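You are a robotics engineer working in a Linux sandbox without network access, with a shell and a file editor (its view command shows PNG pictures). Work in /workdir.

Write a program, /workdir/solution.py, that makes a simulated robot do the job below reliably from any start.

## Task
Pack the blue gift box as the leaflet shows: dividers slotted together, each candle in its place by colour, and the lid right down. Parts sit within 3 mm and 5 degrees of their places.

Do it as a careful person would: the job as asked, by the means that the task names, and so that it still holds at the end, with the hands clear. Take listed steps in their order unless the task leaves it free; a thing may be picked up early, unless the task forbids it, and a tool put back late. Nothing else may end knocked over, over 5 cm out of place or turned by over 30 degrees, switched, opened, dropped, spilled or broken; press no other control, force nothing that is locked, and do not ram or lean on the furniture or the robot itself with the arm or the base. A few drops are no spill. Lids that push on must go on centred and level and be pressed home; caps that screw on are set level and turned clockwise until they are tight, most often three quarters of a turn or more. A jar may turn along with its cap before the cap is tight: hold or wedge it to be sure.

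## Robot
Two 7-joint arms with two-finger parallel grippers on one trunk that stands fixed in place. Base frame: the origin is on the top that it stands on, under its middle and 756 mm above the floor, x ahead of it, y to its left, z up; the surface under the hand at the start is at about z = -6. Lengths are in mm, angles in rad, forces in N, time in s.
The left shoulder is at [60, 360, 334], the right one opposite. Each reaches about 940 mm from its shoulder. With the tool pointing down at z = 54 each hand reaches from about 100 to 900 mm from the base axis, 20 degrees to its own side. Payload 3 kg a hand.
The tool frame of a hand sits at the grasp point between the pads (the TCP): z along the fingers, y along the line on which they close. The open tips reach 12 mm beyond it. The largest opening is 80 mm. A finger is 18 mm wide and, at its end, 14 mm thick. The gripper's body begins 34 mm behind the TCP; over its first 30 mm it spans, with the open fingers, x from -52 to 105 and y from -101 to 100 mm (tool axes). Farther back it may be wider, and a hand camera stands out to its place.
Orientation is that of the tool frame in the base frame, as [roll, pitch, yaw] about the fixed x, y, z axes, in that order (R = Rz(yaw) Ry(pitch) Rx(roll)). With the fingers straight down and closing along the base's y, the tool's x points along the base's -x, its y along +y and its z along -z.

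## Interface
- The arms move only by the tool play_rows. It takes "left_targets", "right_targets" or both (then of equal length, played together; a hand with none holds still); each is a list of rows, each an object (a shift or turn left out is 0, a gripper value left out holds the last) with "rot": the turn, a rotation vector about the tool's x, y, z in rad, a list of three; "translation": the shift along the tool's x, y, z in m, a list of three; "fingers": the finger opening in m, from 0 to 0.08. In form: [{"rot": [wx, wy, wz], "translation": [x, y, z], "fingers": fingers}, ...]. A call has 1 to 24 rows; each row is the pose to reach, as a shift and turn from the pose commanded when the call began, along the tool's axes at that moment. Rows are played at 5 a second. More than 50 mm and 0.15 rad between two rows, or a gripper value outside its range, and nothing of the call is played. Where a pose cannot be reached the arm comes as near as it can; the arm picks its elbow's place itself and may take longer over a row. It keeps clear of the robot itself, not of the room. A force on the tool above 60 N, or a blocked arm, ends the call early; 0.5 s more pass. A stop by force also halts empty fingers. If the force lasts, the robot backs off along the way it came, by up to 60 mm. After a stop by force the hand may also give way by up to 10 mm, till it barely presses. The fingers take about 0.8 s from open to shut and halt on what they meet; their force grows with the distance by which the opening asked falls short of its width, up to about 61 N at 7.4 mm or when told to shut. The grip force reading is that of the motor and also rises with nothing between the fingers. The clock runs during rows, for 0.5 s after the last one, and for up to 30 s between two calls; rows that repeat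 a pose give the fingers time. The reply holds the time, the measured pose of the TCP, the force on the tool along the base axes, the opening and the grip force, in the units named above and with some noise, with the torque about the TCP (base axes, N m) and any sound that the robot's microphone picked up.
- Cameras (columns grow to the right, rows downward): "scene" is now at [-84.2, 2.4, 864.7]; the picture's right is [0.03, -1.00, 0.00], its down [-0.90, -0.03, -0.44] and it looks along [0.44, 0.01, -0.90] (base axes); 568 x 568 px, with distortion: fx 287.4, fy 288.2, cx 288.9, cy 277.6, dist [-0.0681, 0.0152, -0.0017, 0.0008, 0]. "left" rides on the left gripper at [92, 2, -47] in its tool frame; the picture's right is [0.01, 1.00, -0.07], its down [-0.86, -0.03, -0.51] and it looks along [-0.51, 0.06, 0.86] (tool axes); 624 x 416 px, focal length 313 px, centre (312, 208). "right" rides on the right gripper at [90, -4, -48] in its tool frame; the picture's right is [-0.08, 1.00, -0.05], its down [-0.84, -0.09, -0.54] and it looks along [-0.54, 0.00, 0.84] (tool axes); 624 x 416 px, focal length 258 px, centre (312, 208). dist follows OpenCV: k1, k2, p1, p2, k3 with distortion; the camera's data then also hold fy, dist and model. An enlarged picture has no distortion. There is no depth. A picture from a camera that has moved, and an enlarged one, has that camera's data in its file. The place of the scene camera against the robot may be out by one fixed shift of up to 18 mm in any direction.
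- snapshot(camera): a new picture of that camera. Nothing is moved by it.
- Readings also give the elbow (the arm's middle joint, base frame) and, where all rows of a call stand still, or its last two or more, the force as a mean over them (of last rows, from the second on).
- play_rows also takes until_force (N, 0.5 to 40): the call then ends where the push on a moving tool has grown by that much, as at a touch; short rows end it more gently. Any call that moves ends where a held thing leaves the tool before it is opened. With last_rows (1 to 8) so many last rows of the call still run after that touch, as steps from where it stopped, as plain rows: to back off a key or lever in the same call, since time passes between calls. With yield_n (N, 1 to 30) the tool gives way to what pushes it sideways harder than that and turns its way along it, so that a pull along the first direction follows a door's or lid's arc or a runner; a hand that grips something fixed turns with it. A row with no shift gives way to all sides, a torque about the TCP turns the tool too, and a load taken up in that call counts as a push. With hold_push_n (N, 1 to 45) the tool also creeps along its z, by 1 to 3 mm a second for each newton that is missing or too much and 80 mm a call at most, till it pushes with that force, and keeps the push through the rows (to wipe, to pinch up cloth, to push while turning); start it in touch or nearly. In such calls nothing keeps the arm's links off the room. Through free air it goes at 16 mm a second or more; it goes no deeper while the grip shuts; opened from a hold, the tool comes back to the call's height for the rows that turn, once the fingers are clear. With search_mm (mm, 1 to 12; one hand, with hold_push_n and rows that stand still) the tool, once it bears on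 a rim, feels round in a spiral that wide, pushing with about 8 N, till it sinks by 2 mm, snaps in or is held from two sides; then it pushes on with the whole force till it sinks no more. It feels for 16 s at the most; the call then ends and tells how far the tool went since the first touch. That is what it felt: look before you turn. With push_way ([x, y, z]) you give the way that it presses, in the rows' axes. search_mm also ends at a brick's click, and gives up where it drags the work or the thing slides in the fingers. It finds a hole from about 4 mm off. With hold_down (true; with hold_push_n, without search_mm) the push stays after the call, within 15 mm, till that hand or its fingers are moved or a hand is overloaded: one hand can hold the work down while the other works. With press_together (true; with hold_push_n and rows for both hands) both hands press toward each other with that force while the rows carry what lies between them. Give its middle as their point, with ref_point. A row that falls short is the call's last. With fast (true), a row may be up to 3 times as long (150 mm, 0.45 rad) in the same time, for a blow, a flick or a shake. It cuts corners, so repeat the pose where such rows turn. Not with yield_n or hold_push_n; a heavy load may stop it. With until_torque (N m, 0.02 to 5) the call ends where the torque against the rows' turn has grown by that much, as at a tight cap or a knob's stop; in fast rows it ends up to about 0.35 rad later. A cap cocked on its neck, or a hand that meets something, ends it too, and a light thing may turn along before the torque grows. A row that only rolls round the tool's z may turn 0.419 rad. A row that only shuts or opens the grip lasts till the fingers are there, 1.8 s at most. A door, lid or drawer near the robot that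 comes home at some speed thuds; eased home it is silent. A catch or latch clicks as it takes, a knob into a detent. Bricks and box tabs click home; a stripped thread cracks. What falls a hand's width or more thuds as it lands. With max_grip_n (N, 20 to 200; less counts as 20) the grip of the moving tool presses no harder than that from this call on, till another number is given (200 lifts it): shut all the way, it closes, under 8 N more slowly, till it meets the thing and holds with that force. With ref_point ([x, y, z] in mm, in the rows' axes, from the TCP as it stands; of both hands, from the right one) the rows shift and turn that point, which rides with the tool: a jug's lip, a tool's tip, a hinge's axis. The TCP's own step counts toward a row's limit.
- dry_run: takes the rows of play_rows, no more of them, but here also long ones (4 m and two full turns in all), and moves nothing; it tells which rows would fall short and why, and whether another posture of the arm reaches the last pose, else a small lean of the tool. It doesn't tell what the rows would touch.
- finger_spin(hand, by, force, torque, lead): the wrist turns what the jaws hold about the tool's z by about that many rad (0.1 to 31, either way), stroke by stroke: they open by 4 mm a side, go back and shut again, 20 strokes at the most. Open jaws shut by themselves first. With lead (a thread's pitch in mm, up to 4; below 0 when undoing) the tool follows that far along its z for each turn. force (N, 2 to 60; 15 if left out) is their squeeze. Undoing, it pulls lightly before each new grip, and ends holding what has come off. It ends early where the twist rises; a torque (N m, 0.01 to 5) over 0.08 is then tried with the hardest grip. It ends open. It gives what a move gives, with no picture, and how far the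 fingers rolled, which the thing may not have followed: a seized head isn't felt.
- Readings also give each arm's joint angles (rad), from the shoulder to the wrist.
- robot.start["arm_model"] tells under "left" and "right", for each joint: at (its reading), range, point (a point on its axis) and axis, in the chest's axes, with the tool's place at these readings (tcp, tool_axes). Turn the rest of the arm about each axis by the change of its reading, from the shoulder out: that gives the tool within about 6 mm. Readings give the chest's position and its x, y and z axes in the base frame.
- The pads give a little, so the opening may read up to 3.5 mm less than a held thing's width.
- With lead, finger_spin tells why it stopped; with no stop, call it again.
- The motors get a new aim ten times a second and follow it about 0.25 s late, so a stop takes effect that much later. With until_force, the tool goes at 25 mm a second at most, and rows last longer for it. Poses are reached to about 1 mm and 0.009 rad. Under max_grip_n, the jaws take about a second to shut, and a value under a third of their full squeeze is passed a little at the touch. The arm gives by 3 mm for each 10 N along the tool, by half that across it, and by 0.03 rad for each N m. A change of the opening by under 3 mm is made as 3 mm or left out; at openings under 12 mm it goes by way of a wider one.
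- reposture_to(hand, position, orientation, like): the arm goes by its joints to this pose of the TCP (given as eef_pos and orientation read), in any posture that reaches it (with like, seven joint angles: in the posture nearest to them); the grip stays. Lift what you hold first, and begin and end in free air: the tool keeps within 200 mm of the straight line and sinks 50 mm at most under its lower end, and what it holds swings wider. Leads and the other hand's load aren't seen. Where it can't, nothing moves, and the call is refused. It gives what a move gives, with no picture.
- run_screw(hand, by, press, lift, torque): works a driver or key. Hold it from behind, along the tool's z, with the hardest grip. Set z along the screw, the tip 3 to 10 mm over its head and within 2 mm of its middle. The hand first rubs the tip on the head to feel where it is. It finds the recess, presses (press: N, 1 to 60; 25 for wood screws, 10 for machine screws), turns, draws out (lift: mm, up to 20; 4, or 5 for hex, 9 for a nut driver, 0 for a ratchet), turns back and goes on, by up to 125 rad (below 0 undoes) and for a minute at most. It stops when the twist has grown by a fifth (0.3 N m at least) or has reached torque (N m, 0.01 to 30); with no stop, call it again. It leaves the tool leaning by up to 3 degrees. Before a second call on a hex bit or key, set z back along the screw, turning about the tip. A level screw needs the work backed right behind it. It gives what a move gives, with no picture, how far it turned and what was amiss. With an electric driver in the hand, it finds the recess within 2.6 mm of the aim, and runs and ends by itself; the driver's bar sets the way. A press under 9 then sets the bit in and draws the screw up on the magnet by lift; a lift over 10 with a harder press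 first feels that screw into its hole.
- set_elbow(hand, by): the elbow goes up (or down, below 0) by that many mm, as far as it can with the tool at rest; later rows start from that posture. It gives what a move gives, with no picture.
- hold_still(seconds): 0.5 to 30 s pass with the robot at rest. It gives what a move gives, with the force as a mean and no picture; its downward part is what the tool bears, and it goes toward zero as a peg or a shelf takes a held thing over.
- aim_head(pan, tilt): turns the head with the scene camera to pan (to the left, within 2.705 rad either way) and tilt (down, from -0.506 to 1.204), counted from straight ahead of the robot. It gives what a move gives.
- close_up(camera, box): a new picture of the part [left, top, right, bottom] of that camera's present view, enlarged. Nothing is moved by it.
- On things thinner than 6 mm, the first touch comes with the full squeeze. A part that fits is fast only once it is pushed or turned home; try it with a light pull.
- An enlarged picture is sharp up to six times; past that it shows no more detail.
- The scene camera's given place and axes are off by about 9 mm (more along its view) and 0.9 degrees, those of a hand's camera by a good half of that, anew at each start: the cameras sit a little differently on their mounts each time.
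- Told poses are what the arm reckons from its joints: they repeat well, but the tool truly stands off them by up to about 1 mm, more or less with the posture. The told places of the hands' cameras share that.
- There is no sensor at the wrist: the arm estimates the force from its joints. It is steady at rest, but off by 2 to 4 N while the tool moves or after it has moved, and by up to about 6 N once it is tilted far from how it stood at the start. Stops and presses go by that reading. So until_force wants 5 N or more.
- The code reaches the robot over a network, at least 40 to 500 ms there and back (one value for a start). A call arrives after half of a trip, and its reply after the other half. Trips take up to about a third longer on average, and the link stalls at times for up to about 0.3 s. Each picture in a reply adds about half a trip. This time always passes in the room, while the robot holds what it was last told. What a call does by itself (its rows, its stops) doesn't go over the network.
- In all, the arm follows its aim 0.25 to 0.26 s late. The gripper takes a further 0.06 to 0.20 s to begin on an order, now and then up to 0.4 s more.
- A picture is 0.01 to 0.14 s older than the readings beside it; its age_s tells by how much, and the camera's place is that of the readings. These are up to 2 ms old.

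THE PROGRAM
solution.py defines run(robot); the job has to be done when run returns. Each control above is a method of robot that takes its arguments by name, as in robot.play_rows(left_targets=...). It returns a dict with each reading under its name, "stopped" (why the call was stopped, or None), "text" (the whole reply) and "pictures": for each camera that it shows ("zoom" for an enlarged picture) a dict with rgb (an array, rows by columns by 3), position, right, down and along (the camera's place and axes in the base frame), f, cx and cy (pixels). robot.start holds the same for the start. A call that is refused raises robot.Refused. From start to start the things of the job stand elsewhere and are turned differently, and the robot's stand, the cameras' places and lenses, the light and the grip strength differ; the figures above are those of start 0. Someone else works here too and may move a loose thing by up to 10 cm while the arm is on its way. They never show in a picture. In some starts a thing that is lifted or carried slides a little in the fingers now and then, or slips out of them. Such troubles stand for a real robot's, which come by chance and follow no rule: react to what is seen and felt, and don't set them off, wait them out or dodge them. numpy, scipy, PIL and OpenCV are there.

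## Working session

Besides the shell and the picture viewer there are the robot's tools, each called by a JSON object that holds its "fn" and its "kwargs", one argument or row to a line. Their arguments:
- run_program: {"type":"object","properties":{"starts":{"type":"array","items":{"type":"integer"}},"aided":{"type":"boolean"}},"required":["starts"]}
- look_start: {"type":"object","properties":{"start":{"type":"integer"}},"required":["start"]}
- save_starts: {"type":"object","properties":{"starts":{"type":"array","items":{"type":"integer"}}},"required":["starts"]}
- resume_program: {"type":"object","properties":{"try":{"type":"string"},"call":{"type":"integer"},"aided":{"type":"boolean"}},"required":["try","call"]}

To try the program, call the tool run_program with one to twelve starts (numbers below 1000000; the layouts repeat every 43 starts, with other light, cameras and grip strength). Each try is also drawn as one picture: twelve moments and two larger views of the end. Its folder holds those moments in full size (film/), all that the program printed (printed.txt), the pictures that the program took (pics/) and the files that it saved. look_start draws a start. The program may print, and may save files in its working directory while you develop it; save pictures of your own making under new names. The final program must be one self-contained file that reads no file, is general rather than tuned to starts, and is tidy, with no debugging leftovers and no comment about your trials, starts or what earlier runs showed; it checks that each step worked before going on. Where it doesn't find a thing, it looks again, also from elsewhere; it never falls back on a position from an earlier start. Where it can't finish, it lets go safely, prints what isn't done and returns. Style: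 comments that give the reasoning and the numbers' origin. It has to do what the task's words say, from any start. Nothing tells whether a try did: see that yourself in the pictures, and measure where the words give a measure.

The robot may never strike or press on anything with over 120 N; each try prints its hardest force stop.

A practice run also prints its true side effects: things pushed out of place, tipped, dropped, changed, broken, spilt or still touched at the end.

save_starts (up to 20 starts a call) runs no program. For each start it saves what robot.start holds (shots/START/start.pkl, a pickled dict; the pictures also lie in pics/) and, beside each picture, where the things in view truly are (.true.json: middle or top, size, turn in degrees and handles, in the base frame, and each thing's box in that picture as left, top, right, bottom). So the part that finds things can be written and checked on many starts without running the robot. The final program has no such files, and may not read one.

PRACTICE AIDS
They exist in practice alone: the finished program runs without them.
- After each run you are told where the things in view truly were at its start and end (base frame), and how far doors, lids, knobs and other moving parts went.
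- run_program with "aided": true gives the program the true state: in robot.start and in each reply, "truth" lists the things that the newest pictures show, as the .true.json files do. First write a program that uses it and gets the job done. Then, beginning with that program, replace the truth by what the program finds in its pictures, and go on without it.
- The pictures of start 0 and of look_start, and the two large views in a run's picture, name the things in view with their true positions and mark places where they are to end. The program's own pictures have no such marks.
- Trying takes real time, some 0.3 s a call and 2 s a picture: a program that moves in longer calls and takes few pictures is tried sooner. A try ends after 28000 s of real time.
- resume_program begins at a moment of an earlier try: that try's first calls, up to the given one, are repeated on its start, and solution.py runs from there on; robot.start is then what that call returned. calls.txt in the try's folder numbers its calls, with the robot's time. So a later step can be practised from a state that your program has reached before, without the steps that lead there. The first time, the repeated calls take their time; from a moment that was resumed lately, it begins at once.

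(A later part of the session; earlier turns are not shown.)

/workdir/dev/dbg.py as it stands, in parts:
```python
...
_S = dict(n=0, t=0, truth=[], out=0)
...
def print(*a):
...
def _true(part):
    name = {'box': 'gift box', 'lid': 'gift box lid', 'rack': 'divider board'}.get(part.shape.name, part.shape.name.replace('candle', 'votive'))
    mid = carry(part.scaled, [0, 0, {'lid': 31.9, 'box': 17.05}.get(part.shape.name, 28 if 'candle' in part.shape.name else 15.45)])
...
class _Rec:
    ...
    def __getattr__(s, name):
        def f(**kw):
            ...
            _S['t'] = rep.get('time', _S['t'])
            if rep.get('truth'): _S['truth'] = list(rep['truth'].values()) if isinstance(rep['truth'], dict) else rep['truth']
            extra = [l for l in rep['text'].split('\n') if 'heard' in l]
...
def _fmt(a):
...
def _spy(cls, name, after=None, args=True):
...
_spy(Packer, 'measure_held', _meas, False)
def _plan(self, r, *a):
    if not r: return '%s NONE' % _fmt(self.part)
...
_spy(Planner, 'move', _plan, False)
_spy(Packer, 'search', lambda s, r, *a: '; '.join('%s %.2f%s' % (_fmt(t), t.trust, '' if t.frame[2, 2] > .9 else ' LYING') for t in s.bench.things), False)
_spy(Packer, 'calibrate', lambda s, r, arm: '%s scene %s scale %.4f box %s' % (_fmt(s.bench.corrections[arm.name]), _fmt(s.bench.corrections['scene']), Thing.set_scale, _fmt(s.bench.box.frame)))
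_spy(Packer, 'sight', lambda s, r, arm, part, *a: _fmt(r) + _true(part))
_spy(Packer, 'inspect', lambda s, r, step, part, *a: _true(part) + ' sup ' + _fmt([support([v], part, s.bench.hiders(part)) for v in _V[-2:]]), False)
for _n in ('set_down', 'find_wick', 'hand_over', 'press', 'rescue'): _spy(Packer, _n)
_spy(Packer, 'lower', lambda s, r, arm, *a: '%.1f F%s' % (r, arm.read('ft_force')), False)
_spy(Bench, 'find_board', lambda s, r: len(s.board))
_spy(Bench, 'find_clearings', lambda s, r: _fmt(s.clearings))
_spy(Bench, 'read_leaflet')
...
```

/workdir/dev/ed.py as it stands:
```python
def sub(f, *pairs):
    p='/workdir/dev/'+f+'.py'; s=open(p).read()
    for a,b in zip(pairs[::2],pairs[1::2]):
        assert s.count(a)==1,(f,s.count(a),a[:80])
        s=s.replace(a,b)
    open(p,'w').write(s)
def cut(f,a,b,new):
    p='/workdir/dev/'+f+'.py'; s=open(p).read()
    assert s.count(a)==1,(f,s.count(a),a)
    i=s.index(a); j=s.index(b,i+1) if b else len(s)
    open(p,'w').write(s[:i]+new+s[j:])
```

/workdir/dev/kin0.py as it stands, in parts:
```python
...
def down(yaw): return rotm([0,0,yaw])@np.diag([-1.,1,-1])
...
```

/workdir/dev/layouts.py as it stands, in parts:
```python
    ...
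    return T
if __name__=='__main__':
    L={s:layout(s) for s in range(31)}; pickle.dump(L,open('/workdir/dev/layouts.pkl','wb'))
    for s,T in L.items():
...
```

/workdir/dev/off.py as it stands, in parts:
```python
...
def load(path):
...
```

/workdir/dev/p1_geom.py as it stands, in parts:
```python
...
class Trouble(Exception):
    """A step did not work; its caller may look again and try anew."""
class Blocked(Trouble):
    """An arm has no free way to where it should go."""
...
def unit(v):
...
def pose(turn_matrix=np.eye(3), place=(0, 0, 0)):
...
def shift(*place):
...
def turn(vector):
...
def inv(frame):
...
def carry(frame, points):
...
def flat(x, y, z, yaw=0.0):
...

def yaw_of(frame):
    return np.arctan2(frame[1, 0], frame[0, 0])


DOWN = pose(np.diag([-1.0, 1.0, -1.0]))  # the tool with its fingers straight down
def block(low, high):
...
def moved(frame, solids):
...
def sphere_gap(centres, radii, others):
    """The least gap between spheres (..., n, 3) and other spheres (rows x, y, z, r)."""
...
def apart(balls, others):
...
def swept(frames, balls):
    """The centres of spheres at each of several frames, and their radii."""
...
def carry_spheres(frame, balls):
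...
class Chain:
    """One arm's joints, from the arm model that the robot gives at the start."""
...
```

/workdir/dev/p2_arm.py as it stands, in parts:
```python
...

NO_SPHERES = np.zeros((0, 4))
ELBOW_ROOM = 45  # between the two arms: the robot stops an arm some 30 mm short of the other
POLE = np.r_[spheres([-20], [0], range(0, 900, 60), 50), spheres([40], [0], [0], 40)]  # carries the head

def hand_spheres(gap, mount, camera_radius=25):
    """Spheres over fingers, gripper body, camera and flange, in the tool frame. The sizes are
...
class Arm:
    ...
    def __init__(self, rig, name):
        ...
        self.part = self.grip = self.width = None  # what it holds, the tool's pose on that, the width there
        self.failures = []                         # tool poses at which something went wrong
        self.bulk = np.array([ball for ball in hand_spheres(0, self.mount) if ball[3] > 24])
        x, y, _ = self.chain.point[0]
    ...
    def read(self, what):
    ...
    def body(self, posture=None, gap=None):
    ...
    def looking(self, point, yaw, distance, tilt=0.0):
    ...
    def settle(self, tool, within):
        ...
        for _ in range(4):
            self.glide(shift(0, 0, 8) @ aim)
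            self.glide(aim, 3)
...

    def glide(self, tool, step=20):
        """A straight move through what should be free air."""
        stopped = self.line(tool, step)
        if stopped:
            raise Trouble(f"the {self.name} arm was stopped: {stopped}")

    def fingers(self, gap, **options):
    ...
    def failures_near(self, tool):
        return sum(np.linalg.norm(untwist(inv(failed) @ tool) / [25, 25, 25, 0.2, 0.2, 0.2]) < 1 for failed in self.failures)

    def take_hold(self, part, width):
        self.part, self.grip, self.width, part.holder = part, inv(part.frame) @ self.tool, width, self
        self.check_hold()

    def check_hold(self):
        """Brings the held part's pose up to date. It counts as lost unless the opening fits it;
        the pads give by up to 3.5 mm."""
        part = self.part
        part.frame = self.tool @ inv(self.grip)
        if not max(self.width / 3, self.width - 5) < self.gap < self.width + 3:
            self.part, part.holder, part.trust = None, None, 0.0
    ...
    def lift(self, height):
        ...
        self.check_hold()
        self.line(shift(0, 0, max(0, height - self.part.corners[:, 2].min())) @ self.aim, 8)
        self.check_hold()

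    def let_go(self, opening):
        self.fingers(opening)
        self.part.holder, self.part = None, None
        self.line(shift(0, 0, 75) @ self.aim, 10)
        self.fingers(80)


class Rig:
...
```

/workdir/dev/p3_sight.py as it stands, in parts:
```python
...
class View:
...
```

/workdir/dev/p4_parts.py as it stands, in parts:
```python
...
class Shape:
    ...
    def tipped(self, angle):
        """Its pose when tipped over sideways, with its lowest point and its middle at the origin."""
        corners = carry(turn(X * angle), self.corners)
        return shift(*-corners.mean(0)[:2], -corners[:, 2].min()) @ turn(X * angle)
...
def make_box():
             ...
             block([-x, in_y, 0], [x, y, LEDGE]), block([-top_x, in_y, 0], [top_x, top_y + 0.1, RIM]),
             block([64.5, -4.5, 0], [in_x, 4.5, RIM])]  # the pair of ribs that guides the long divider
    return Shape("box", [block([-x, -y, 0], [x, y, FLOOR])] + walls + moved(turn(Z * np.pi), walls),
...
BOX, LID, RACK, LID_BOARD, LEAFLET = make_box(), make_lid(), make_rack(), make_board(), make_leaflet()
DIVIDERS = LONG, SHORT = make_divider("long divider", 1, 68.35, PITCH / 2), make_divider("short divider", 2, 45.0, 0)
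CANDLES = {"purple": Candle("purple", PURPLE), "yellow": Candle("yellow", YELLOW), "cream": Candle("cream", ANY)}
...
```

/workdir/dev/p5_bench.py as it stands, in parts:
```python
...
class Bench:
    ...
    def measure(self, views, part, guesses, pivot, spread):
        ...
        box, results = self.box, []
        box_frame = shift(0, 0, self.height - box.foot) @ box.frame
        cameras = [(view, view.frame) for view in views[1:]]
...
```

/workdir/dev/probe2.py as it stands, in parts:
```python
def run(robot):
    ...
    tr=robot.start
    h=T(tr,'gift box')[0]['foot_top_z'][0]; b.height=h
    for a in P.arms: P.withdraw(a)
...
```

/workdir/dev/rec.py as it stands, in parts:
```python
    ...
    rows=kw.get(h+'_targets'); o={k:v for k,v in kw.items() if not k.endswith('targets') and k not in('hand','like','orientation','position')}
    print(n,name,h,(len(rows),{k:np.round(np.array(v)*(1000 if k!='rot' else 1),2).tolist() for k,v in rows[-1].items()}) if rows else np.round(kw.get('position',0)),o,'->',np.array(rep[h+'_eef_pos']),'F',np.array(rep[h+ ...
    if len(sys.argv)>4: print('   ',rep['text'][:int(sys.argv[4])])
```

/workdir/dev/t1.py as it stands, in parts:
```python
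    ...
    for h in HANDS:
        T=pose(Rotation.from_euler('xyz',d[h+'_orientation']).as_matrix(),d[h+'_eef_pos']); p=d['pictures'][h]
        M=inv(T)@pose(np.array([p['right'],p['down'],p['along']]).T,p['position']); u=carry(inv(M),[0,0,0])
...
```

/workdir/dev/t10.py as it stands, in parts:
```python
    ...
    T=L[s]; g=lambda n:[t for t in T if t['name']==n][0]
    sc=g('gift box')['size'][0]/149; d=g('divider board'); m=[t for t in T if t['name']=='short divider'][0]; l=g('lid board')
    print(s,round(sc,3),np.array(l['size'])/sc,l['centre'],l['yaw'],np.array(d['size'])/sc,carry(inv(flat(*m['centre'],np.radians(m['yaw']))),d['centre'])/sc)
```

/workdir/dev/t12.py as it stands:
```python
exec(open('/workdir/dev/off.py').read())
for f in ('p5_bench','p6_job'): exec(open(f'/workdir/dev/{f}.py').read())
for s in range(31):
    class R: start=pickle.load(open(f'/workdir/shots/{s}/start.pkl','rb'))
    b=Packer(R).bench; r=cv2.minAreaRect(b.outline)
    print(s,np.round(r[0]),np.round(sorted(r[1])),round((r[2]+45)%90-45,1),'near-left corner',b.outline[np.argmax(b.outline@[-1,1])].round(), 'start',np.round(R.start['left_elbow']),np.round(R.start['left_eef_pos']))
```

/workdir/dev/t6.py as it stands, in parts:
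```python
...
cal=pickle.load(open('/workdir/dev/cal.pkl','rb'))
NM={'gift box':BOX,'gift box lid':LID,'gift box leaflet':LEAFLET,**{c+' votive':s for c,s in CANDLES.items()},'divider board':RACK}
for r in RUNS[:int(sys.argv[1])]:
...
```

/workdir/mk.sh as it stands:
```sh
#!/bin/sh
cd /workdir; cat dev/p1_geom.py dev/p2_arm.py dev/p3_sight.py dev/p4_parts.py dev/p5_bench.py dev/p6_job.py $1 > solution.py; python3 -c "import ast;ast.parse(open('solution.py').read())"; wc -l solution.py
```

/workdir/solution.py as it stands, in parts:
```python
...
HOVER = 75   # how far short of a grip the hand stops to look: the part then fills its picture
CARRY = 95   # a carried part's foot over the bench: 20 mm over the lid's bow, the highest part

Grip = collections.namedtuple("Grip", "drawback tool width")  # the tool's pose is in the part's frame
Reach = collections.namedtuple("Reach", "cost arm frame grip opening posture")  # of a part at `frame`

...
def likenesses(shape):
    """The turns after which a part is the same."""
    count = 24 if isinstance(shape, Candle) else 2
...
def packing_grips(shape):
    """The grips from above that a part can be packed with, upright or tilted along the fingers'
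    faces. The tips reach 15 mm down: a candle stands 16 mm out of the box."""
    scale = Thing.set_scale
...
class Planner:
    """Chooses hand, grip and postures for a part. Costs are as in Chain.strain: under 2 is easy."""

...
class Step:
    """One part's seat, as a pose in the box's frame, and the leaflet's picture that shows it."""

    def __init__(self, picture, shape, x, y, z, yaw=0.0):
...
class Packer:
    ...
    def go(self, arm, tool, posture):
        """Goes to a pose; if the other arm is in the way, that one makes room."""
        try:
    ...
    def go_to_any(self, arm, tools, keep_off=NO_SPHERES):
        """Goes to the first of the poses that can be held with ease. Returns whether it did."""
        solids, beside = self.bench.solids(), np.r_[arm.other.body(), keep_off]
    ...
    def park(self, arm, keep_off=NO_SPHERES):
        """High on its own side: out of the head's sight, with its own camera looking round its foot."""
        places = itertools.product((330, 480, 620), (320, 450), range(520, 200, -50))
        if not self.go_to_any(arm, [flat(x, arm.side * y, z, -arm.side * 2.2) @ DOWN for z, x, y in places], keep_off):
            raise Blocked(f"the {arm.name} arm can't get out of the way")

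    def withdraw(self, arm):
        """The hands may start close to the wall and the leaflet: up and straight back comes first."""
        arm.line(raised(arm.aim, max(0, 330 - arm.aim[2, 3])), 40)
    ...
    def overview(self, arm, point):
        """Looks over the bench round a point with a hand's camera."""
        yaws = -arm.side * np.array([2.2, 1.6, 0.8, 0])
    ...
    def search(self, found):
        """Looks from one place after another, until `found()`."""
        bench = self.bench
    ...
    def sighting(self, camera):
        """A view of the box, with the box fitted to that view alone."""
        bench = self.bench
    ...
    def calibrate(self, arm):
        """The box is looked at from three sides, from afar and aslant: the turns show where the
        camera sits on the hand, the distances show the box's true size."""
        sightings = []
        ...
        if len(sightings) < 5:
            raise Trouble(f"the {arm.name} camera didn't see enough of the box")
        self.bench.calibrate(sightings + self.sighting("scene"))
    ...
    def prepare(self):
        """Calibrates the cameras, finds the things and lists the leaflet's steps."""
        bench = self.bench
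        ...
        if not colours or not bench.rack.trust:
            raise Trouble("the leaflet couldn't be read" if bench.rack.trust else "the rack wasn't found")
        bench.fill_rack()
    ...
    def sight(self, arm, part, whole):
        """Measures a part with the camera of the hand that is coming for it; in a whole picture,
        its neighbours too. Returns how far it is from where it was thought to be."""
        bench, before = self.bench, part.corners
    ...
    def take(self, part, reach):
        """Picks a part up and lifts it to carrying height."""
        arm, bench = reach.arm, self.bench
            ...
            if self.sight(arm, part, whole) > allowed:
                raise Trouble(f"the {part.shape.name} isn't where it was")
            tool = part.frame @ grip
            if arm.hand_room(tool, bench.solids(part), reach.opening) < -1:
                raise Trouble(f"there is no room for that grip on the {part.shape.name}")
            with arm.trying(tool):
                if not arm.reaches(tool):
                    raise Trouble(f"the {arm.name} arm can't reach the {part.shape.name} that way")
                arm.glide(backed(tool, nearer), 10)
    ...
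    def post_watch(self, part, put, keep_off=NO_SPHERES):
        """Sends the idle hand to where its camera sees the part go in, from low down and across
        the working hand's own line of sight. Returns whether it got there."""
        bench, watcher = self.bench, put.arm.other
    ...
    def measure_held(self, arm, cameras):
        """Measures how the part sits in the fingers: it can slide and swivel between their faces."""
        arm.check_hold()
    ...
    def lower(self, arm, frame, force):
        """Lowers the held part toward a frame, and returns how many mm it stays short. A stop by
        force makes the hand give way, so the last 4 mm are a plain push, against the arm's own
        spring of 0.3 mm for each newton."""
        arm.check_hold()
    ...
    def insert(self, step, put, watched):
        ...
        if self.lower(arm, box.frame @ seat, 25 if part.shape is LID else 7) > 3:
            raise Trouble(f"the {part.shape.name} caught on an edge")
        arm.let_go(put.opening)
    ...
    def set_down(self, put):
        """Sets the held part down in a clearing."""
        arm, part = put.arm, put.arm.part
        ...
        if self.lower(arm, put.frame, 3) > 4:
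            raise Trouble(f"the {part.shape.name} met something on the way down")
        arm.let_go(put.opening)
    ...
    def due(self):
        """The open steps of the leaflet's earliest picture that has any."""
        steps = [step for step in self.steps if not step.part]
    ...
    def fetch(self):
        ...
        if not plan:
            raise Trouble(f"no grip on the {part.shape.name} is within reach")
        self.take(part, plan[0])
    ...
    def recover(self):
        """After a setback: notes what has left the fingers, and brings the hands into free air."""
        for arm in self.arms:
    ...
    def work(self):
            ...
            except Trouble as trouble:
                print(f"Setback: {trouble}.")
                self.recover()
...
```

```bash
cd /workdir && cat > /tmp/e2.py <<'EOF'
import sys; sys.path.insert(0,'/workdir/dev')
from ed import *
sub('p1_geom','''def yaw_of(frame):''','''def raised(frame, by):
    return shift(0, 0, by) @ frame


def backed(tool, by):
    return tool @ shift(0, 0, -by)


def yaw_of(frame):''')
sub('p5_bench','shift(0, 0, self.height - box.foot) @ box.frame','raised(box.frame, self.height - box.foot)')
sub('p4_parts','corners = carry(turn(X * angle), self.corners)','corners = carry(turn(X * angle), self.corners * Thing.set_scale)')
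sub('p2_arm','''NO_SPHERES = np.zeros((0, 4))
''','''NO_SPHERES = np.zeros((0, 4))
HOVER = 75       # how far short of a grip the hand stops to look: the part then fills its picture
''',
'''        self.failures = []                         # tool poses at which something went wrong
''','''        self.tries = 0                             # how often it has tried to put down what it holds
        self.failures = []                         # tool poses at which something went wrong
''',
'self.glide(shift(0, 0, 8) @ aim)','self.glide(raised(aim, 8))',
'''    def glide(self, tool, step=20):
        """A straight move through what should be free air."""
        stopped = self.line(tool, step)
        if stopped:
            raise Trouble(f"the {self.name} arm was stopped: {stopped}")
''','''    def glide(self, tool, step=20, **options):
        """A straight move through what should be free air."""
        stopped = self.line(tool, step, **options)
        if stopped:
            raise Trouble(f"the {self.name} arm was stopped: {stopped}")

    def creep(self, tool):
        """The same close to things. It ends at a touch: 9 N is twice what the force reading errs by."""
        self.glide(tool, 4, until_force=9)
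''',
'[25, 25, 25, 0.2, 0.2, 0.2]','[25, 25, 25, 0.35, 0.35, 0.35]',
'''        self.part, self.grip, self.width, part.holder = part, inv(part.frame) @ self.tool, width, self
''','''        self.part, self.grip, self.width, self.tries = part, inv(part.frame) @ self.tool, width, 0
        part.holder, part.lodged = self, False
''',
'''    def check_hold(self):
        """Brings the held part's pose up to date. It counts as lost unless the opening fits it;
        the pads give by up to 3.5 mm."""
''','''    def grips(self, width):
        """Whether the opening fits a part's width; the pads give by up to 3.5 mm."""
        return max(width / 3, width - 5) < self.gap < width + 3

    def check_hold(self):
        """Brings the held part's pose up to date, or counts it as lost."""
''',
'if not max(self.width / 3, self.width - 5) < self.gap < self.width + 3:','if not self.grips(self.width):',
'''self.line(shift(0, 0, max(0, height - self.part.corners[:, 2].min())) @ self.aim, 8)''','''self.line(raised(self.aim, max(0, height - self.part.foot)), 8)''',
'''    def let_go(self, opening):
        self.fingers(opening)
        self.part.holder, self.part = None, None
        self.line(shift(0, 0, 75) @ self.aim, 10)
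        self.fingers(80)
''','''    def let_go(self, opening, way=raised):
        self.fingers(opening)
        self.part.holder, self.part = None, None
        self.line(way(self.aim, HOVER), 10)
        self.fingers(80)
''')
EOF
python3 /tmp/e2.py; cat > dev/p6_job.py <<'EOF'


# ------------------------------------------------------------------- grips

CARRY = 95   # a carried part's foot over the bench: 20 mm over the lid's bow, the highest part
REGRIP = 7   # the cost of a grip that has to be changed before the part can be packed

Grip = collections.namedtuple("Grip", "drawback tool width")  # the tool's pose is in the part's frame
Reach = collections.namedtuple("Reach", "cost arm frame grip opening posture")  # of a part at `frame`


@functools.cache
def likenesses(shape):
    """The turns after which a part is the same."""
    count = 24 if isinstance(shape, Candle) else 2
    return np.array([turn(Z * 2 * np.pi * k / count) for k in range(count)])


def packing_grips(shape):
    """The grips from above that a part can be packed with, upright or tilted along the fingers'
    faces. A candle stands 17 mm out of the box, so the tips' lower corner may reach 13.5 mm down."""
    scale = Thing.set_scale
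    if shape is LID:
        places, height, width = [0], LID_TOP * scale + 14, 18 * scale   # by the knot: it is too wide for the jaws
    elif shape is LONG:
        places, height, width = [0, -42, 42, -52, 52], CARD * scale - 3, 2
    elif shape is SHORT:
        places, height, width = [-15, 15, -27, 27], CARD * scale - 3, 2   # beside the long one that it crosses
    else:
        places, height, width = [0], WAX * scale - 1.5, 2 * WAX_RADIUS * scale
    return [Grip(4 * abs(tilt) + abs(x) / 25,
                 shift(x * scale, 0, height + 12 * np.cos(tilt) + 9 * abs(np.sin(tilt)) - 12) @ DOWN @ turn(Y * tilt), width)
            for tilt in np.linspace(-1, 1, 11) for x in places]


def other_grips(shape):
    """Grips for a part that lies, stands on its head or stands awkwardly. A candle is taken
    across, less deep where it lies low, or by its two ends; a divider by an end, or where it lies
    flat by its two edges. Those that leave its top free for the other hand come first."""
    scale, tops = Thing.set_scale, packing_grips(shape)
    grips = [Grip(drawback + 2, tool, width) for drawback, tool, width in tops]
    if shape is LID:
        return grips
    grips += [Grip(drawback, shape.upended() @ tool, width) for drawback, tool, width in tops]
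    for side in (1, -1):
        def at(x, z, tilt):
            return shift(side * x, 0, z * scale) @ DOWN @ turn(Y * side * tilt)

        if shape in DIVIDERS:
            end = shape.high[0] * scale - 12
            grips += [Grip(2 * tilt, at(end + 6, CARD - 6, tilt), 2) for tilt in (1.0, 1.15, 1.3)]
            grips += [Grip(abs(x) / 30, shift(x, 0, CARD / 2 * scale) @ turn(X * side * np.pi / 2) @ shift(0, 0, -16), CARD * scale)
                      for x in np.linspace(-end, end, 6)]
        else:
            grips += [Grip(short / 8 + abs(z - 20) / 10, at(short, z, tilt), 2 * WAX_RADIUS * scale)
                      for tilt in np.pi / 2 + np.linspace(-1.15, 1.15, 11) for z in (42, 32, 22, 14, 6) for short in (3, 8)]
            grips += [Grip(5, at(15, WAX / 2, np.pi / 2), WAX * scale)]
    # The gripper's body, 34 mm behind the TCP, has to stay off the part.
    return [grip for grip in grips if carry(inv(grip.tool), shape.rows[:, :3] * scale)[:, 2].min() > -31]


class Planner:
    """Chooses hand, grip and postures for a part. Costs are as in Chain.strain: under 2 is easy."""

    def __init__(self, bench, part, seats):
        self.bench, self.part, self.seats = bench, part, seats
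        self.others, self.all = bench.solids(part), bench.solids()

    def reach(self, arm, frames, grip, opening, way, room, limit):
        """The easiest way to have a grip, or its like, on the part at one of the frames, with the
        hand `room` mm clear of other things; `way(tool, mm)` leads away from there. None if all
        cost more than the limit."""
        frames = np.reshape([frame @ likenesses(self.part.shape) for frame in frames], (-1, 4, 4))
        frames = frames[(frames @ grip.tool)[:, 2, 2] < -0.2]
        rooms = np.full(len(frames), np.inf)
        for by in (0, 12, 30, HOVER):
            if len(frames):
                rooms = np.minimum(rooms, arm.hand_room(way(frames @ grip.tool, by), self.others, opening))
                frames, rooms = frames[rooms > room], rooms[rooms > room]
        best = None
        for frame, room in zip(frames, rooms):
            tool = frame @ grip.tool
            cost = 3 * np.exp(-room / 3) + 2 * arm.failures_near(tool)
            if cost + 0.3 < limit:
                strain, posture = arm.plan([way(tool, HOVER), tool], self.all)
                if cost + strain < limit:
                    limit = cost + strain
                    best = Reach(limit, arm, frame, grip, opening, posture)
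        return best

    def take(self, arm, grip, limit):
        return (self.reach(arm, [self.part.frame], grip, grip.width + 16, backed, 1, limit)
                or self.reach(arm, [self.part.frame], grip, grip.width + 10, backed, 1, limit))

    def put(self, arm, grip, frames, room, limit=20):
        return self.reach(arm, frames, grip, max(13, grip.width + 6), raised, room, limit)

    def fetch(self):
        """(take, put): how a hand can take the part, and with that grip put it in a seat.
        Either is None where there is no such way."""
        shape, best, limit = self.part.shape, (None, None), 30
        options = ([(grip.drawback, grip, True) for grip in packing_grips(shape)]
                   + [(grip.drawback + REGRIP, grip, False) for grip in other_grips(shape)])
        options.sort(key=lambda option: option[0])
        for (outlay, grip, packs), arm in itertools.product(options, self.bench.rig.arms.values()):
            # A hand that reaches far across drives the other arm from its own ground.
            outlay += (min(0, arm.side * self.part.middle[1]) / 140) ** 2
            take = outlay + 1.5 < limit and self.take(arm, grip, limit - outlay - 1)
            put = self.put(arm, grip, self.seats, 2, limit - outlay - take.cost) if take and packs else None
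            if put or take and not packs:
                best, limit = (take, put), outlay + take.cost + (put.cost if put else 1)
        return best

    def exchange(self, giver):
        """(give, take): how the other hand can take the part over in the air, with a grip that it
        can be packed with. None if there is no way."""
        taker, held, options = giver.other, Grip(0, giver.grip, giver.width), []
        hand = carry_spheres(held.tool, hand_spheres(held.width + 16, giver.mount))
        for grip in packing_grips(self.part.shape):
            sames = likenesses(self.part.shape)
            rooms = np.min([sphere_gap(*swept(backed(sames @ grip.tool, by), hand_spheres(grip.width + 16, taker.mount)), hand) - more
                            for by, more in ((0, 0), (20, 0), (HOVER, ELBOW_ROOM))], axis=0)
            if rooms.max() > 3 and (put := self.put(taker, grip, self.seats, 2, 7)):
                options += [(grip.drawback + put.cost + 8 * np.exp(-room / 8), same, grip)
                            for room, same in zip(rooms, sames) if room > 3]
        best, limit = None, 25
        for outlay, same, grip in sorted(options, key=lambda option: option[0])[:10]:
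            for frame in self.meetings(giver, held.tool, same @ grip.tool):
                tool = frame @ same @ grip.tool
                cost = outlay + 3 * taker.failures_near(tool)
                if cost + 2 > limit or min(giver.hand_room(frame @ held.tool, self.all, 80), taker.hand_room(tool, self.all, 80)) < 20:
                    continue
                strain, posture = giver.plan([frame @ held.tool, backed(frame @ held.tool, HOVER)], self.all)
                if cost + strain + 1 < limit:
                    links = giver.body(posture)[:-len(hand)] + [0, 0, 0, ELBOW_ROOM - 20]
                    more, other_posture = taker.plan([backed(tool, HOVER), tool], self.all, links)
                    if cost + strain + more < limit:
                        limit = cost + strain + more
                        best = (Reach(strain, giver, frame, held, held.width + 16, posture),
                                Reach(more, taker, frame @ same, grip, grip.width + 16, other_posture))
        return best

    def meetings(self, giver, first, second):
        """Frames for the part midway between the arms, such that the two tools on it (poses in
        its own frame) come from above, each from its own side."""
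        across = unit(giver.side * (second - first)[:3, 2])
        ahead = unit(np.cross((first + second)[:3, 2] + 0.01 * first[:3, 0], across))
        between = pose(np.c_[ahead, across, np.cross(ahead, across)], (first + second)[:3, 3] / 2)
        return [shift(x, 0, self.bench.height + z) @ turn(Y * pitch) @ turn(X * roll) @ inv(between)
                for x, z in ((360, 170), (420, 280)) for pitch in (0, -0.6) for roll in (0, -0.4, 0.4)]

    def rest(self, arm):
        """How the held part can be stood up in a clearing, or failing that laid down there."""
        shape, places = self.part.shape, self.bench.clearings(self.part)
        for tip in (0, np.pi / 2, -np.pi / 2, np.pi):
            yaws = [0] if isinstance(shape, Candle) and not tip else np.arange(0, np.pi, 0.4)
            frames = [flat(*place, yaw) @ shape.tipped(tip) for place in places for yaw in yaws]
            if put := self.put(arm, Grip(0, arm.grip, arm.width), frames, -3):
                return put
        raise Trouble(f"the {shape.name} can't be put down as it is held")


# ----------------------------------------------------------------- the job

TRIES = 8  # rounds without progress after which the job is given up


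class Step:
    """One part's seat, as a pose in the box's frame, and the leaflet's picture that shows it.
    It is `checked` once its part was seen to sit there."""

    def __init__(self, picture, shape, x, y, z, yaw=0.0):
        self.picture, self.shape, self.part, self.checked = picture, shape, None, False
        self.seat = flat(*np.multiply([x * PITCH, y * PITCH, z], Thing.set_scale), yaw)


class Packer:
    def __init__(self, robot):
        self.rig = Rig(robot)
        self.bench = Bench(self.rig)
        self.arms = list(self.rig.arms.values())
        self.calibrated, self.steps = [], []
        self.fetches, self.insertions = collections.Counter(), collections.Counter()  # for each part
        self.missing = set()  # things that were looked for in vain

    # Going about

    def go(self, arm, tool, posture):
        """Goes to a pose; if the other arm is in the way, that one makes room."""
        try:
            arm.travel(tool, posture, self.bench.solids())
        except Blocked:
            self.park(arm.other, arm.body(posture))
            arm.travel(tool, posture, self.bench.solids())

    def go_to_any(self, arm, tools, keep_off=NO_SPHERES):
        """Goes to the first of the poses that can be held with ease. Returns whether it did."""
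        solids, beside = self.bench.solids(), np.r_[arm.other.body(), keep_off]
        for tool in tools:
            if arm.hand_room(tool, solids, 80) > 15:
                cost, posture = arm.plan([tool], solids, beside + [0, 0, 0, ELBOW_ROOM - 20])
                if cost < 6 and apart(arm.body(posture), beside) > ELBOW_ROOM:
                    with contextlib.suppress(Blocked):
                        arm.travel(tool, posture, solids)
                        if not arm.part and arm.gap < 75:
                            arm.fingers(80)  # out of its own camera's sight
                        return True
        return False

    def park(self, arm, keep_off=NO_SPHERES):
        """High on its own side: out of the head's sight, with its own camera looking round its foot."""
        places = itertools.product((330, 480, 620), (320, 450), range(520, 200, -50))
        if not self.go_to_any(arm, [flat(x, arm.side * y, z, -arm.side * 2.2) @ DOWN for z, x, y in places], keep_off):
            raise Blocked(f"the {arm.name} arm can't get out of the way")

    def park_both(self):
        for arm in sorted(self.arms, key=lambda arm: -arm.side * arm.tool[1, 3]):
            with contextlib.suppress(Blocked):
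                self.park(arm)

    def withdraw(self, arm):
        """The hands may start close to the wall and the leaflet: up and straight back comes first."""
        arm.line(raised(arm.aim, max(0, 330 - arm.aim[2, 3])), 40)
        arm.line(shift(min(0, 400 - arm.aim[0, 3]), 0, 0) @ arm.aim, 40)

    def send_camera(self, point, poses):
        """Sends an empty hand to the first of `poses(arm)` that it can get to: the hand nearer to a
        point if it can. Returns its camera's name, or None."""
        arms = sorted((arm for arm in self.arms if not arm.part), key=lambda arm: -arm.side * point[1])
        for arm in arms:
            if arm.side * arm.other.tool[1, 3] > min(0, arm.side * point[1]) - 250:
                with contextlib.suppress(Blocked):
                    self.park(arm.other)
            if self.go_to_any(arm, poses(arm)):
                return arm.name
        return None

    # Finding things

    def overview(self, point):
        """Looks over the bench round a point with a hand's camera."""
        point = np.r_[point[:2], self.bench.height]
        camera = self.send_camera(point, lambda arm: [arm.looking(point, -arm.side * yaw, 380) for yaw in (2.2, 1.6, 0.8, 0)])
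        if camera:
            self.bench.review(self.bench.look(camera), around(point, 200))

    def look_round(self, thing, border):
        """Close views of a thing from up to three sides, from where least of it is hidden."""
        bench, middle, views = self.bench, thing.middle, []
        spots, hiders = carry(thing.scaled, thing.shape.rows[::3, :3]), bench.hiders(thing)

        def poses(arm):
            options = []
            for yaw, (distance, tilt) in itertools.product(np.arange(0, 6.2, 0.35), ((210, 0), (210, 0.3), (290, 0))):
                tool = arm.looking(middle, yaw + self.fetches[thing], distance, tilt)
                eye = (tool @ arm.mount)[:3, 3]
                new = min([0.8] + [np.linalg.norm(unit(eye - middle) - unit(view.eye - middle)) for view in views])
                if new > 0.3:
                    options.append((cuts(hiders, spots, eye - spots).mean() - new + distance / 400, tool))
            return [tool for _, tool in sorted(options, key=lambda option: option[0])]

        while len(views) < 3 and (camera := self.send_camera(middle, poses)):
            views.append(bench.look(camera, margin(thing.corners, border)))
        if not views:
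            raise Trouble(f"no camera gets near the {thing.shape.name}")
        return views

    def examine(self, part):
        """Measures how a part lies and which way round. Returns whether it is there."""
        views = self.look_round(part, 45)
        self.bench.locate(views, part)
        if part.trust and part.shape.marks and not self.bench.find_top(views, part):
            raise Trouble(f"it doesn't show which way round the {part.shape.name} is")
        return bool(part.trust)

    def search(self, found):
        """Looks from one place after another, until `found()`."""
        bench = self.bench
        self.park_both()
        for arm in self.arms:
            if bench.leaflet.trust < SURE:
                (_, y0), (x1, y1) = bench.half(arm.side)
                zone = [[x1 - 250, y0], [x1, y1]]
                bench.seek(bench.look("scene", margin([[x1 - 100, y, 130] for y in (y0, y1)], 170)), zone, [LEAFLET])
        for arm in self.arms:
            bench.survey(arm.side)
        for arm in self.arms:
            if not found():
                bench.review(bench.look(arm.name), bench.half(arm.side))
        bench.find_cloth()
        for x, y in ((200, 330), (330, 60), (480, 380), (130, 100), (300, 520)):
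            for arm in self.arms:
                if not found():
                    self.overview(np.array([x, arm.side * y]))

    def find(self, thing):
        """Looks for a lost thing round its last place, then everywhere. A part that leans or has
        fallen into the box shows only weakly from afar, so the likeliest places get a close look."""
        bench, last = self.bench, raised(thing.frame, self.bench.height + BOARD - thing.foot)
        bench.hints, seen_before = [], thing.middle[0] > 50
        if seen_before:
            self.overview(thing.middle)
        if seen_before and not thing.trust and thing.shape not in (BOX, RACK):
            thing.frame = last
            self.examine(thing)
        if not thing.trust:
            self.search(lambda: thing.trust)
        hints = sorted((hint for hint in bench.hints if hint.shape is thing.shape), key=lambda hint: -hint.trust)
        hints = [hint for i, hint in enumerate(hints) if not any(overlap(hint, better) for better in hints[:i])]
        for frame in [hint.frame for hint in hints[:3]] + [raised(bench.box.frame, LEDGE)]:
            if not thing.trust and thing.shape not in (BOX, RACK):
                thing.frame = frame
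                self.examine(thing)
        if not thing.trust:
            self.missing.add(thing)
            raise Trouble(f"the {thing.shape.name} wasn't found")

    # Getting ready

    def sighting(self, camera):
        """A view of the box, with the box fitted to that view alone."""
        bench = self.bench
        view, yaw = bench.look(camera, margin(bench.box.corners, 30)), yaw_of(bench.box.frame)
        chart = Chart(view, around(bench.box.middle, 50), 2.5, 1.1 * BOX.radius)
        for box in chart.things(BOX, bench.height, [0], (yaw - 0.12, yaw + 0.13))[:3]:
            if (fit([view], box, bench.hiders(bench.box), 8, 0.02) or 0) >= LIKELY:
                return [(camera, view, box)]
        return []

    def calibrate(self, arm):
        """The box is looked at from three sides, from afar and aslant: the turns show where the
        camera sits on the hand, the distances show the box's true size."""
        bench, sightings = self.bench, []
        for yaw, distance, tilt in ((2.4, 200, 0), (0.8, 200, 0), (-0.8, 200, 0), (0.8, 220, 0.45),
                                    (0.8, 340, 0), (1.6, 340, -0.4)):
            changes = sorted(itertools.product((0, -0.3, 0.3, -0.6, 0.6), (0, 60, 120, 200)),
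                             key=lambda change: abs(change[0]) + change[1] / 150)
            if self.go_to_any(arm, [arm.looking(bench.box.middle, -arm.side * (yaw + more), distance + farther, tilt)
                                    for more, farther in changes]):
                sightings += self.sighting(arm.name)
            if len(sightings) == 1:  # already nearer the truth than the scene camera's guess
                bench.box.frame = flat(*sightings[0][2].frame[:3, 3], yaw_of(sightings[0][2].frame))
        if len(sightings) > 1:  # even two make the next search better
            bench.calibrate(sightings + self.sighting("scene"))
        if len(sightings) < 5:
            bench.box.trust = bench.leaflet.trust = 0.0
            raise Trouble(f"the {arm.name} camera didn't see enough of the box")

    def read_leaflet(self):
        """Reads the candles' places with the head's camera, or failing that with a hand's."""
        bench = self.bench
        middle, yaw = carry(bench.leaflet.frame @ SHEET, [0, 148, 0]), yaw_of(bench.leaflet.frame) - np.pi / 2
        colours = bench.read_leaflet("scene")
        for distance in (340, 420):
            camera = not colours and self.send_camera(middle, lambda arm: [
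                arm.looking(middle, yaw + more, distance, tilt) for more in (0, -0.5, 0.5, -1, 1) for tilt in (0, 0.25)])
            if camera:
                colours = bench.read_leaflet(camera)
        if not colours:
            raise Trouble("the leaflet couldn't be read")
        return colours

    def prepare(self):
        """Calibrates the cameras, finds the things and lists the leaflet's steps."""
        bench = self.bench
        for arm in self.arms:
            if arm not in self.calibrated:
                if not (bench.box.trust and bench.leaflet.trust):
                    self.search(lambda: bench.box.trust)
                if not bench.box.trust:
                    raise Trouble("the box wasn't found")
                self.calibrate(arm)
                self.calibrated.append(arm)
                self.park(arm)
        for thing in bench.known(bench.box):
            thing.trust = 0.0  # they were placed by cameras that weren't yet calibrated
        self.search(lambda: all(thing.trust for thing in bench.things if thing.shape not in DIVIDERS))
        for thing in (bench.rack, bench.lid, bench.leaflet):
            if not thing.trust:
                raise Trouble(f"the {thing.shape.name} wasn't found")
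        colours = self.read_leaflet()
        bench.fill_rack()
        bench.find_board()
        for arm in self.arms:
            view = bench.look("scene", list(itertools.product(*bench.half(arm.side).T, [bench.height])))
            for thing in bench.known(bench.box, bench.leaflet):
                if not thing.holder and arm.side * thing.middle[1] > 0:
                    bench.refit(view, thing, 4)
        self.missing = {thing for thing in bench.things if not thing.trust}
        cells = itertools.product((0.5, -0.5), (-1, 0, 1))
        self.steps = [Step(2, LONG, 0, 0, FLOOR), *(Step(3, SHORT, x, 0, FLOOR, np.pi / 2) for x in (-0.5, 0.5)),
                      *(Step(4, CANDLES[colour], x, y, FLOOR) for colour, (y, x) in zip(colours, cells)),
                      Step(5, LID, 0, 0, LEDGE)]

    # Taking

    def sight(self, arm, part, whole):
        """Measures a part with the camera of the hand that is coming for it; in a whole picture,
        its neighbours too. Returns how far it is from where it was thought to be."""
        bench, before = self.bench, part.corners
        thing = part.holder or part
        view = bench.look(arm.name, None if whole else margin(thing.corners, 12))
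        if not bench.refit(view, thing, 10 if whole else 4):
            bench.lose(thing)
            return np.inf
        if whole:
            for other in bench.known(thing, bench.leaflet):
                if not other.holder and np.linalg.norm(other.middle - part.middle) < 160:
                    bench.refit(view, other, 8)
            bench.review(view, around(part.middle, 150))
        return np.linalg.norm(part.corners - before, axis=1).max()

    def take(self, part, reach):
        """Picks a part up and lifts it to carrying height."""
        arm, bench = reach.arm, self.bench
        grip = inv(part.frame) @ reach.frame @ reach.grip.tool
        arm.fingers(reach.opening)
        with arm.trying(part.frame @ grip):
            self.go(arm, backed(part.frame @ grip, HOVER), reach.posture)
        # The first look corrects the scene camera's guess, the second shows whether it has been moved since.
        for whole, allowed, nearer in ((True, 20, 40), (False, 6, 25)):
            with arm.trying(part.frame @ grip):
                if self.sight(arm, part, whole) > allowed:
                    raise Trouble(f"the {part.shape.name} isn't where it was")
            tool = part.frame @ grip
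            if arm.hand_room(tool, bench.solids(part), reach.opening) < -1:
                raise Trouble(f"there is no room for that grip on the {part.shape.name}")
            with arm.trying(tool):
                if not arm.reaches(tool):
                    raise Trouble(f"the {arm.name} arm can't reach the {part.shape.name} that way")
                arm.creep(backed(tool, nearer))
        with arm.trying(tool):
            arm.creep(tool)
            if part.shape in DIVIDERS and reach.grip.width > 2:  # its edges are caught only right at the ground
                arm.line(backed(tool, -8), 1, until_force=6)
            arm.fingers(0, max_grip_n=40)
            arm.take_hold(part, reach.grip.width)
        arm.lift(bench.height + CARRY)

    def hand_over(self, give, take):
        """The other hand takes the part over in the air. The first lets go only when that holds."""
        bench, giver, taker, part = self.bench, give.arm, take.arm, give.arm.part
        grip = inv(give.frame) @ take.frame @ take.grip.tool
        self.go(giver, give.frame @ giver.grip, give.posture)
        taker.fingers(take.opening)
        taker.travel(backed(give.frame @ grip, HOVER), take.posture, bench.solids())
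        try:
            for nearer in (40, 25):
                giver.check_hold()
                views = [bench.look(arm.name, margin(part.corners, 15)) for arm in self.arms]
                if (fit(views, part, [], 6, 0.1) or 0) < GONE:
                    raise Trouble(f"the {part.shape.name} doesn't show in the fingers")
                giver.grip = inv(part.frame) @ giver.tool
                taker.creep(backed(part.frame @ grip, nearer))
            taker.creep(part.frame @ grip)
            taker.fingers(0, max_grip_n=40)
            if not taker.grips(take.grip.width):
                raise Trouble(f"the {taker.name} hand missed the {part.shape.name}")
        except Trouble:
            taker.fingers(take.opening)
            taker.line(backed(give.frame @ grip, HOVER), 10)
            raise
        giver.let_go(give.opening, backed)
        taker.take_hold(part, take.grip.width)

    # Putting down

    def post_watch(self, part, put, keep_off=NO_SPHERES):
        """Sends the idle hand to where its camera sees the part go in, from low down and across
        the working hand's own line of sight. Returns whether it got there."""
        bench, watcher = self.bench, put.arm.other
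        frame = raised(put.frame, 20)
        worker = carry_spheres(frame @ put.grip.tool, hand_spheres(put.opening, put.arm.mount))
        spots = carry(Thing(part.shape, frame).scaled, part.shape.rows[::3, :3])

        def worth(tool):
            eye = (tool @ watcher.mount)[:3, 3]
            across = abs(unit((eye - frame[:3, 3]) * [1, 1, 0]) @ (frame @ put.grip.tool)[:3, 1])
            hidden = screened(worker, spots, eye) | cuts(bench.hiders(part), spots, eye - spots)
            return 0.4 * across - hidden.mean() - np.linalg.norm((tool - watcher.tool)[:3, 3]) / 3000

        tools = [watcher.looking(bench.box.middle + 30 * Z, -watcher.side * yaw, distance, tilt)
                 for tilt, distance in ((-0.5, 330), (-0.35, 380), (-0.5, 430)) for yaw in np.arange(0.4, 2.9, 0.3)]
        return self.go_to_any(watcher, sorted(tools, key=worth, reverse=True), np.r_[keep_off, put.arm.body(put.posture)])

    def look_at_box(self, cameras, part):
        return [self.bench.look(camera, margin(np.r_[self.bench.box.corners, part.corners], 12)) for camera in cameras]

    def measure_held(self, arm, cameras):
        """Measures how the part sits in the fingers: it can slide and swivel between their faces."""
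        arm.check_hold()
        guesses = [raised(arm.tool, -drop) @ shift(side, 0, 0) @ turn(Y * swivel) @ inv(arm.grip)
                   for side, swivel in ((0, 0), (0, 0.2), (0, -0.2), (6, 0), (-6, 0)) for drop in (0, 5, -4)]
        views = self.look_at_box(cameras, arm.part)
        if self.bench.measure(views, arm.part, guesses, arm.tool, [3, 0.7, 3, 0.01, 0.1, 0.01]) < GONE:
            raise Trouble(f"it doesn't show how the {arm.part.shape.name} sits in the fingers")
        arm.grip = inv(arm.part.frame) @ arm.tool

    def lower(self, arm, frame, force, firmer=0):
        """Lowers the held part toward a frame, and returns how many mm it stays short. A stop by
        force makes the hand give way, so the last 4 mm are a plain push, against the arm's own
        spring of 0.3 mm for each newton."""
        arm.check_hold()
        home = raised(arm.aim, (frame - arm.part.frame)[2, 3])
        if not arm.line(raised(home, 4), 2, until_force=8 + firmer):
            arm.line(raised(home, -0.3 * (force + firmer)), 1.5)
        arm.check_hold()
        return (arm.part.frame - frame)[2, 3]

    def insert(self, put, watched):
        """Brings the held part over its seat, lines it up by sight and pushes it home: a little
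        more firmly at each new try."""
        arm, part, box = put.arm, put.arm.part, self.bench.box
        seat = inv(box.frame) @ put.frame
        step = min(self.due(), key=lambda step: np.linalg.norm((step.seat - seat)[:3, 3]))
        self.go(arm, raised(put.frame @ arm.grip, CARRY - seat[2, 3]), put.posture)
        arm.check_hold()
        cameras = arm.name, arm.other.name if watched or self.post_watch(part, put) else "scene"
        depth = RIM * part.scale - seat[2, 3]
        for height in (30, 5):
            arm.creep(raised(box.frame @ seat @ arm.grip, depth + height))
            self.measure_held(arm, cameras)
        # The lid has half a millimetre of play on the lip; the other parts have funnels or 3 mm.
        arm.settle(raised(box.frame @ seat @ arm.grip, depth + 4), 0.25 if part.shape is LID else 0.5)
        force = 25 if part.shape is LID else 7 if part.shape in DIVIDERS else 2
        self.insertions[part] += 1
        if self.lower(arm, box.frame @ seat, force, 4 * min(3, self.insertions[part] - 1)) > 3:
            raise Trouble(f"the {part.shape.name} caught on an edge")
        arm.let_go(put.opening)
        step.part, part.holder = part, box
        step.checked = self.miss(step, self.look_at_box(cameras, part)) < 0.7
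        if [step.shape for step in self.due()] == [LID]:
            step.checked = False  # all candles get a close look before the lid hides them

    def miss(self, step, views):
        """How far a step's part is seen to be off its seat, as a share of the task's 3 mm and
        5 degrees; upward only 2 mm count as right down. Infinite if it doesn't show there."""
        part, box = step.part, self.bench.box
        if self.bench.measure(views, part, [box.frame @ step.seat, part.frame], shift(*part.middle), [2, 2, 2, 0.03, 0.03, 0.05]) < GONE:
            return np.inf
        seat = box.frame @ step.seat
        off = part.middle - Thing(part.shape, seat).middle
        turned = min(Rotation.from_matrix((inv(seat) @ part.frame @ likenesses(part.shape))[:, :3, :3]).magnitude())
        if isinstance(part.shape, Candle):
            turned = np.hypot(*part.frame[:2, 2])
        print("miss", part.shape.name, off.round(1), np.degrees(turned).round(1))
        return max(np.hypot(*off[:2]) / 3, off[2] / 2, np.degrees(turned) / 5)

    def inspect(self, picture):
        """Looks closely at the parts of one of the leaflet's pictures. One that is near the limit
        is packed anew; after that, the measurement's own error of some 0.5 mm is allowed for."""
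        views = self.look_round(self.bench.box, 30)
        for step in self.steps:
            if step.picture == picture and step.part:
                part, miss = step.part, self.miss(step, views)
                step.checked = miss < 0.7 + 0.15 * min(3, self.insertions[part])
                if not step.checked:
                    print(f"Setback: the {part.shape.name} doesn't sit right.")
                    step.part, part.holder, part.trust = None, None, LIKELY * np.isfinite(miss)

    def set_down(self, arm):
        """Sets the held part down in a clearing."""
        part = arm.part
        put = Planner(self.bench, part, []).rest(arm)
        with arm.trying(put.frame @ arm.grip):
            self.go(arm, raised(put.frame @ arm.grip, HOVER), put.posture)
            arm.creep(raised(put.frame @ arm.grip, 25))
            if self.lower(arm, put.frame, 2) > 12:  # the grip isn't measured here, and the hand gives way
                raise Trouble(f"the {part.shape.name} met something on the way down")
        arm.let_go(put.opening)
        part.frame = put.frame

    # The whole

    def due(self):
        """The open steps of the leaflet's earliest picture that has any."""
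        steps = [step for step in self.steps if not step.part]
        return [step for step in steps if step.picture == steps[0].picture]

    def seats(self, part):
        return [self.bench.box.frame @ step.seat for step in self.due() if step.shape is part.shape]

    def choose(self):
        """The part to pack next. The middle cells are filled first, while the fingers have room
        there. Lying parts come late, when their neighbours are gone, and a stubborn one waits."""
        def rank(part):
            outer = min(abs(step.seat[0, 3]) for step in self.due() if step.shape is part.shape)
            return self.fetches[part] // 3, not part.trust, not part.upright, outer, part.middle[1] < 0, -part.middle[0]

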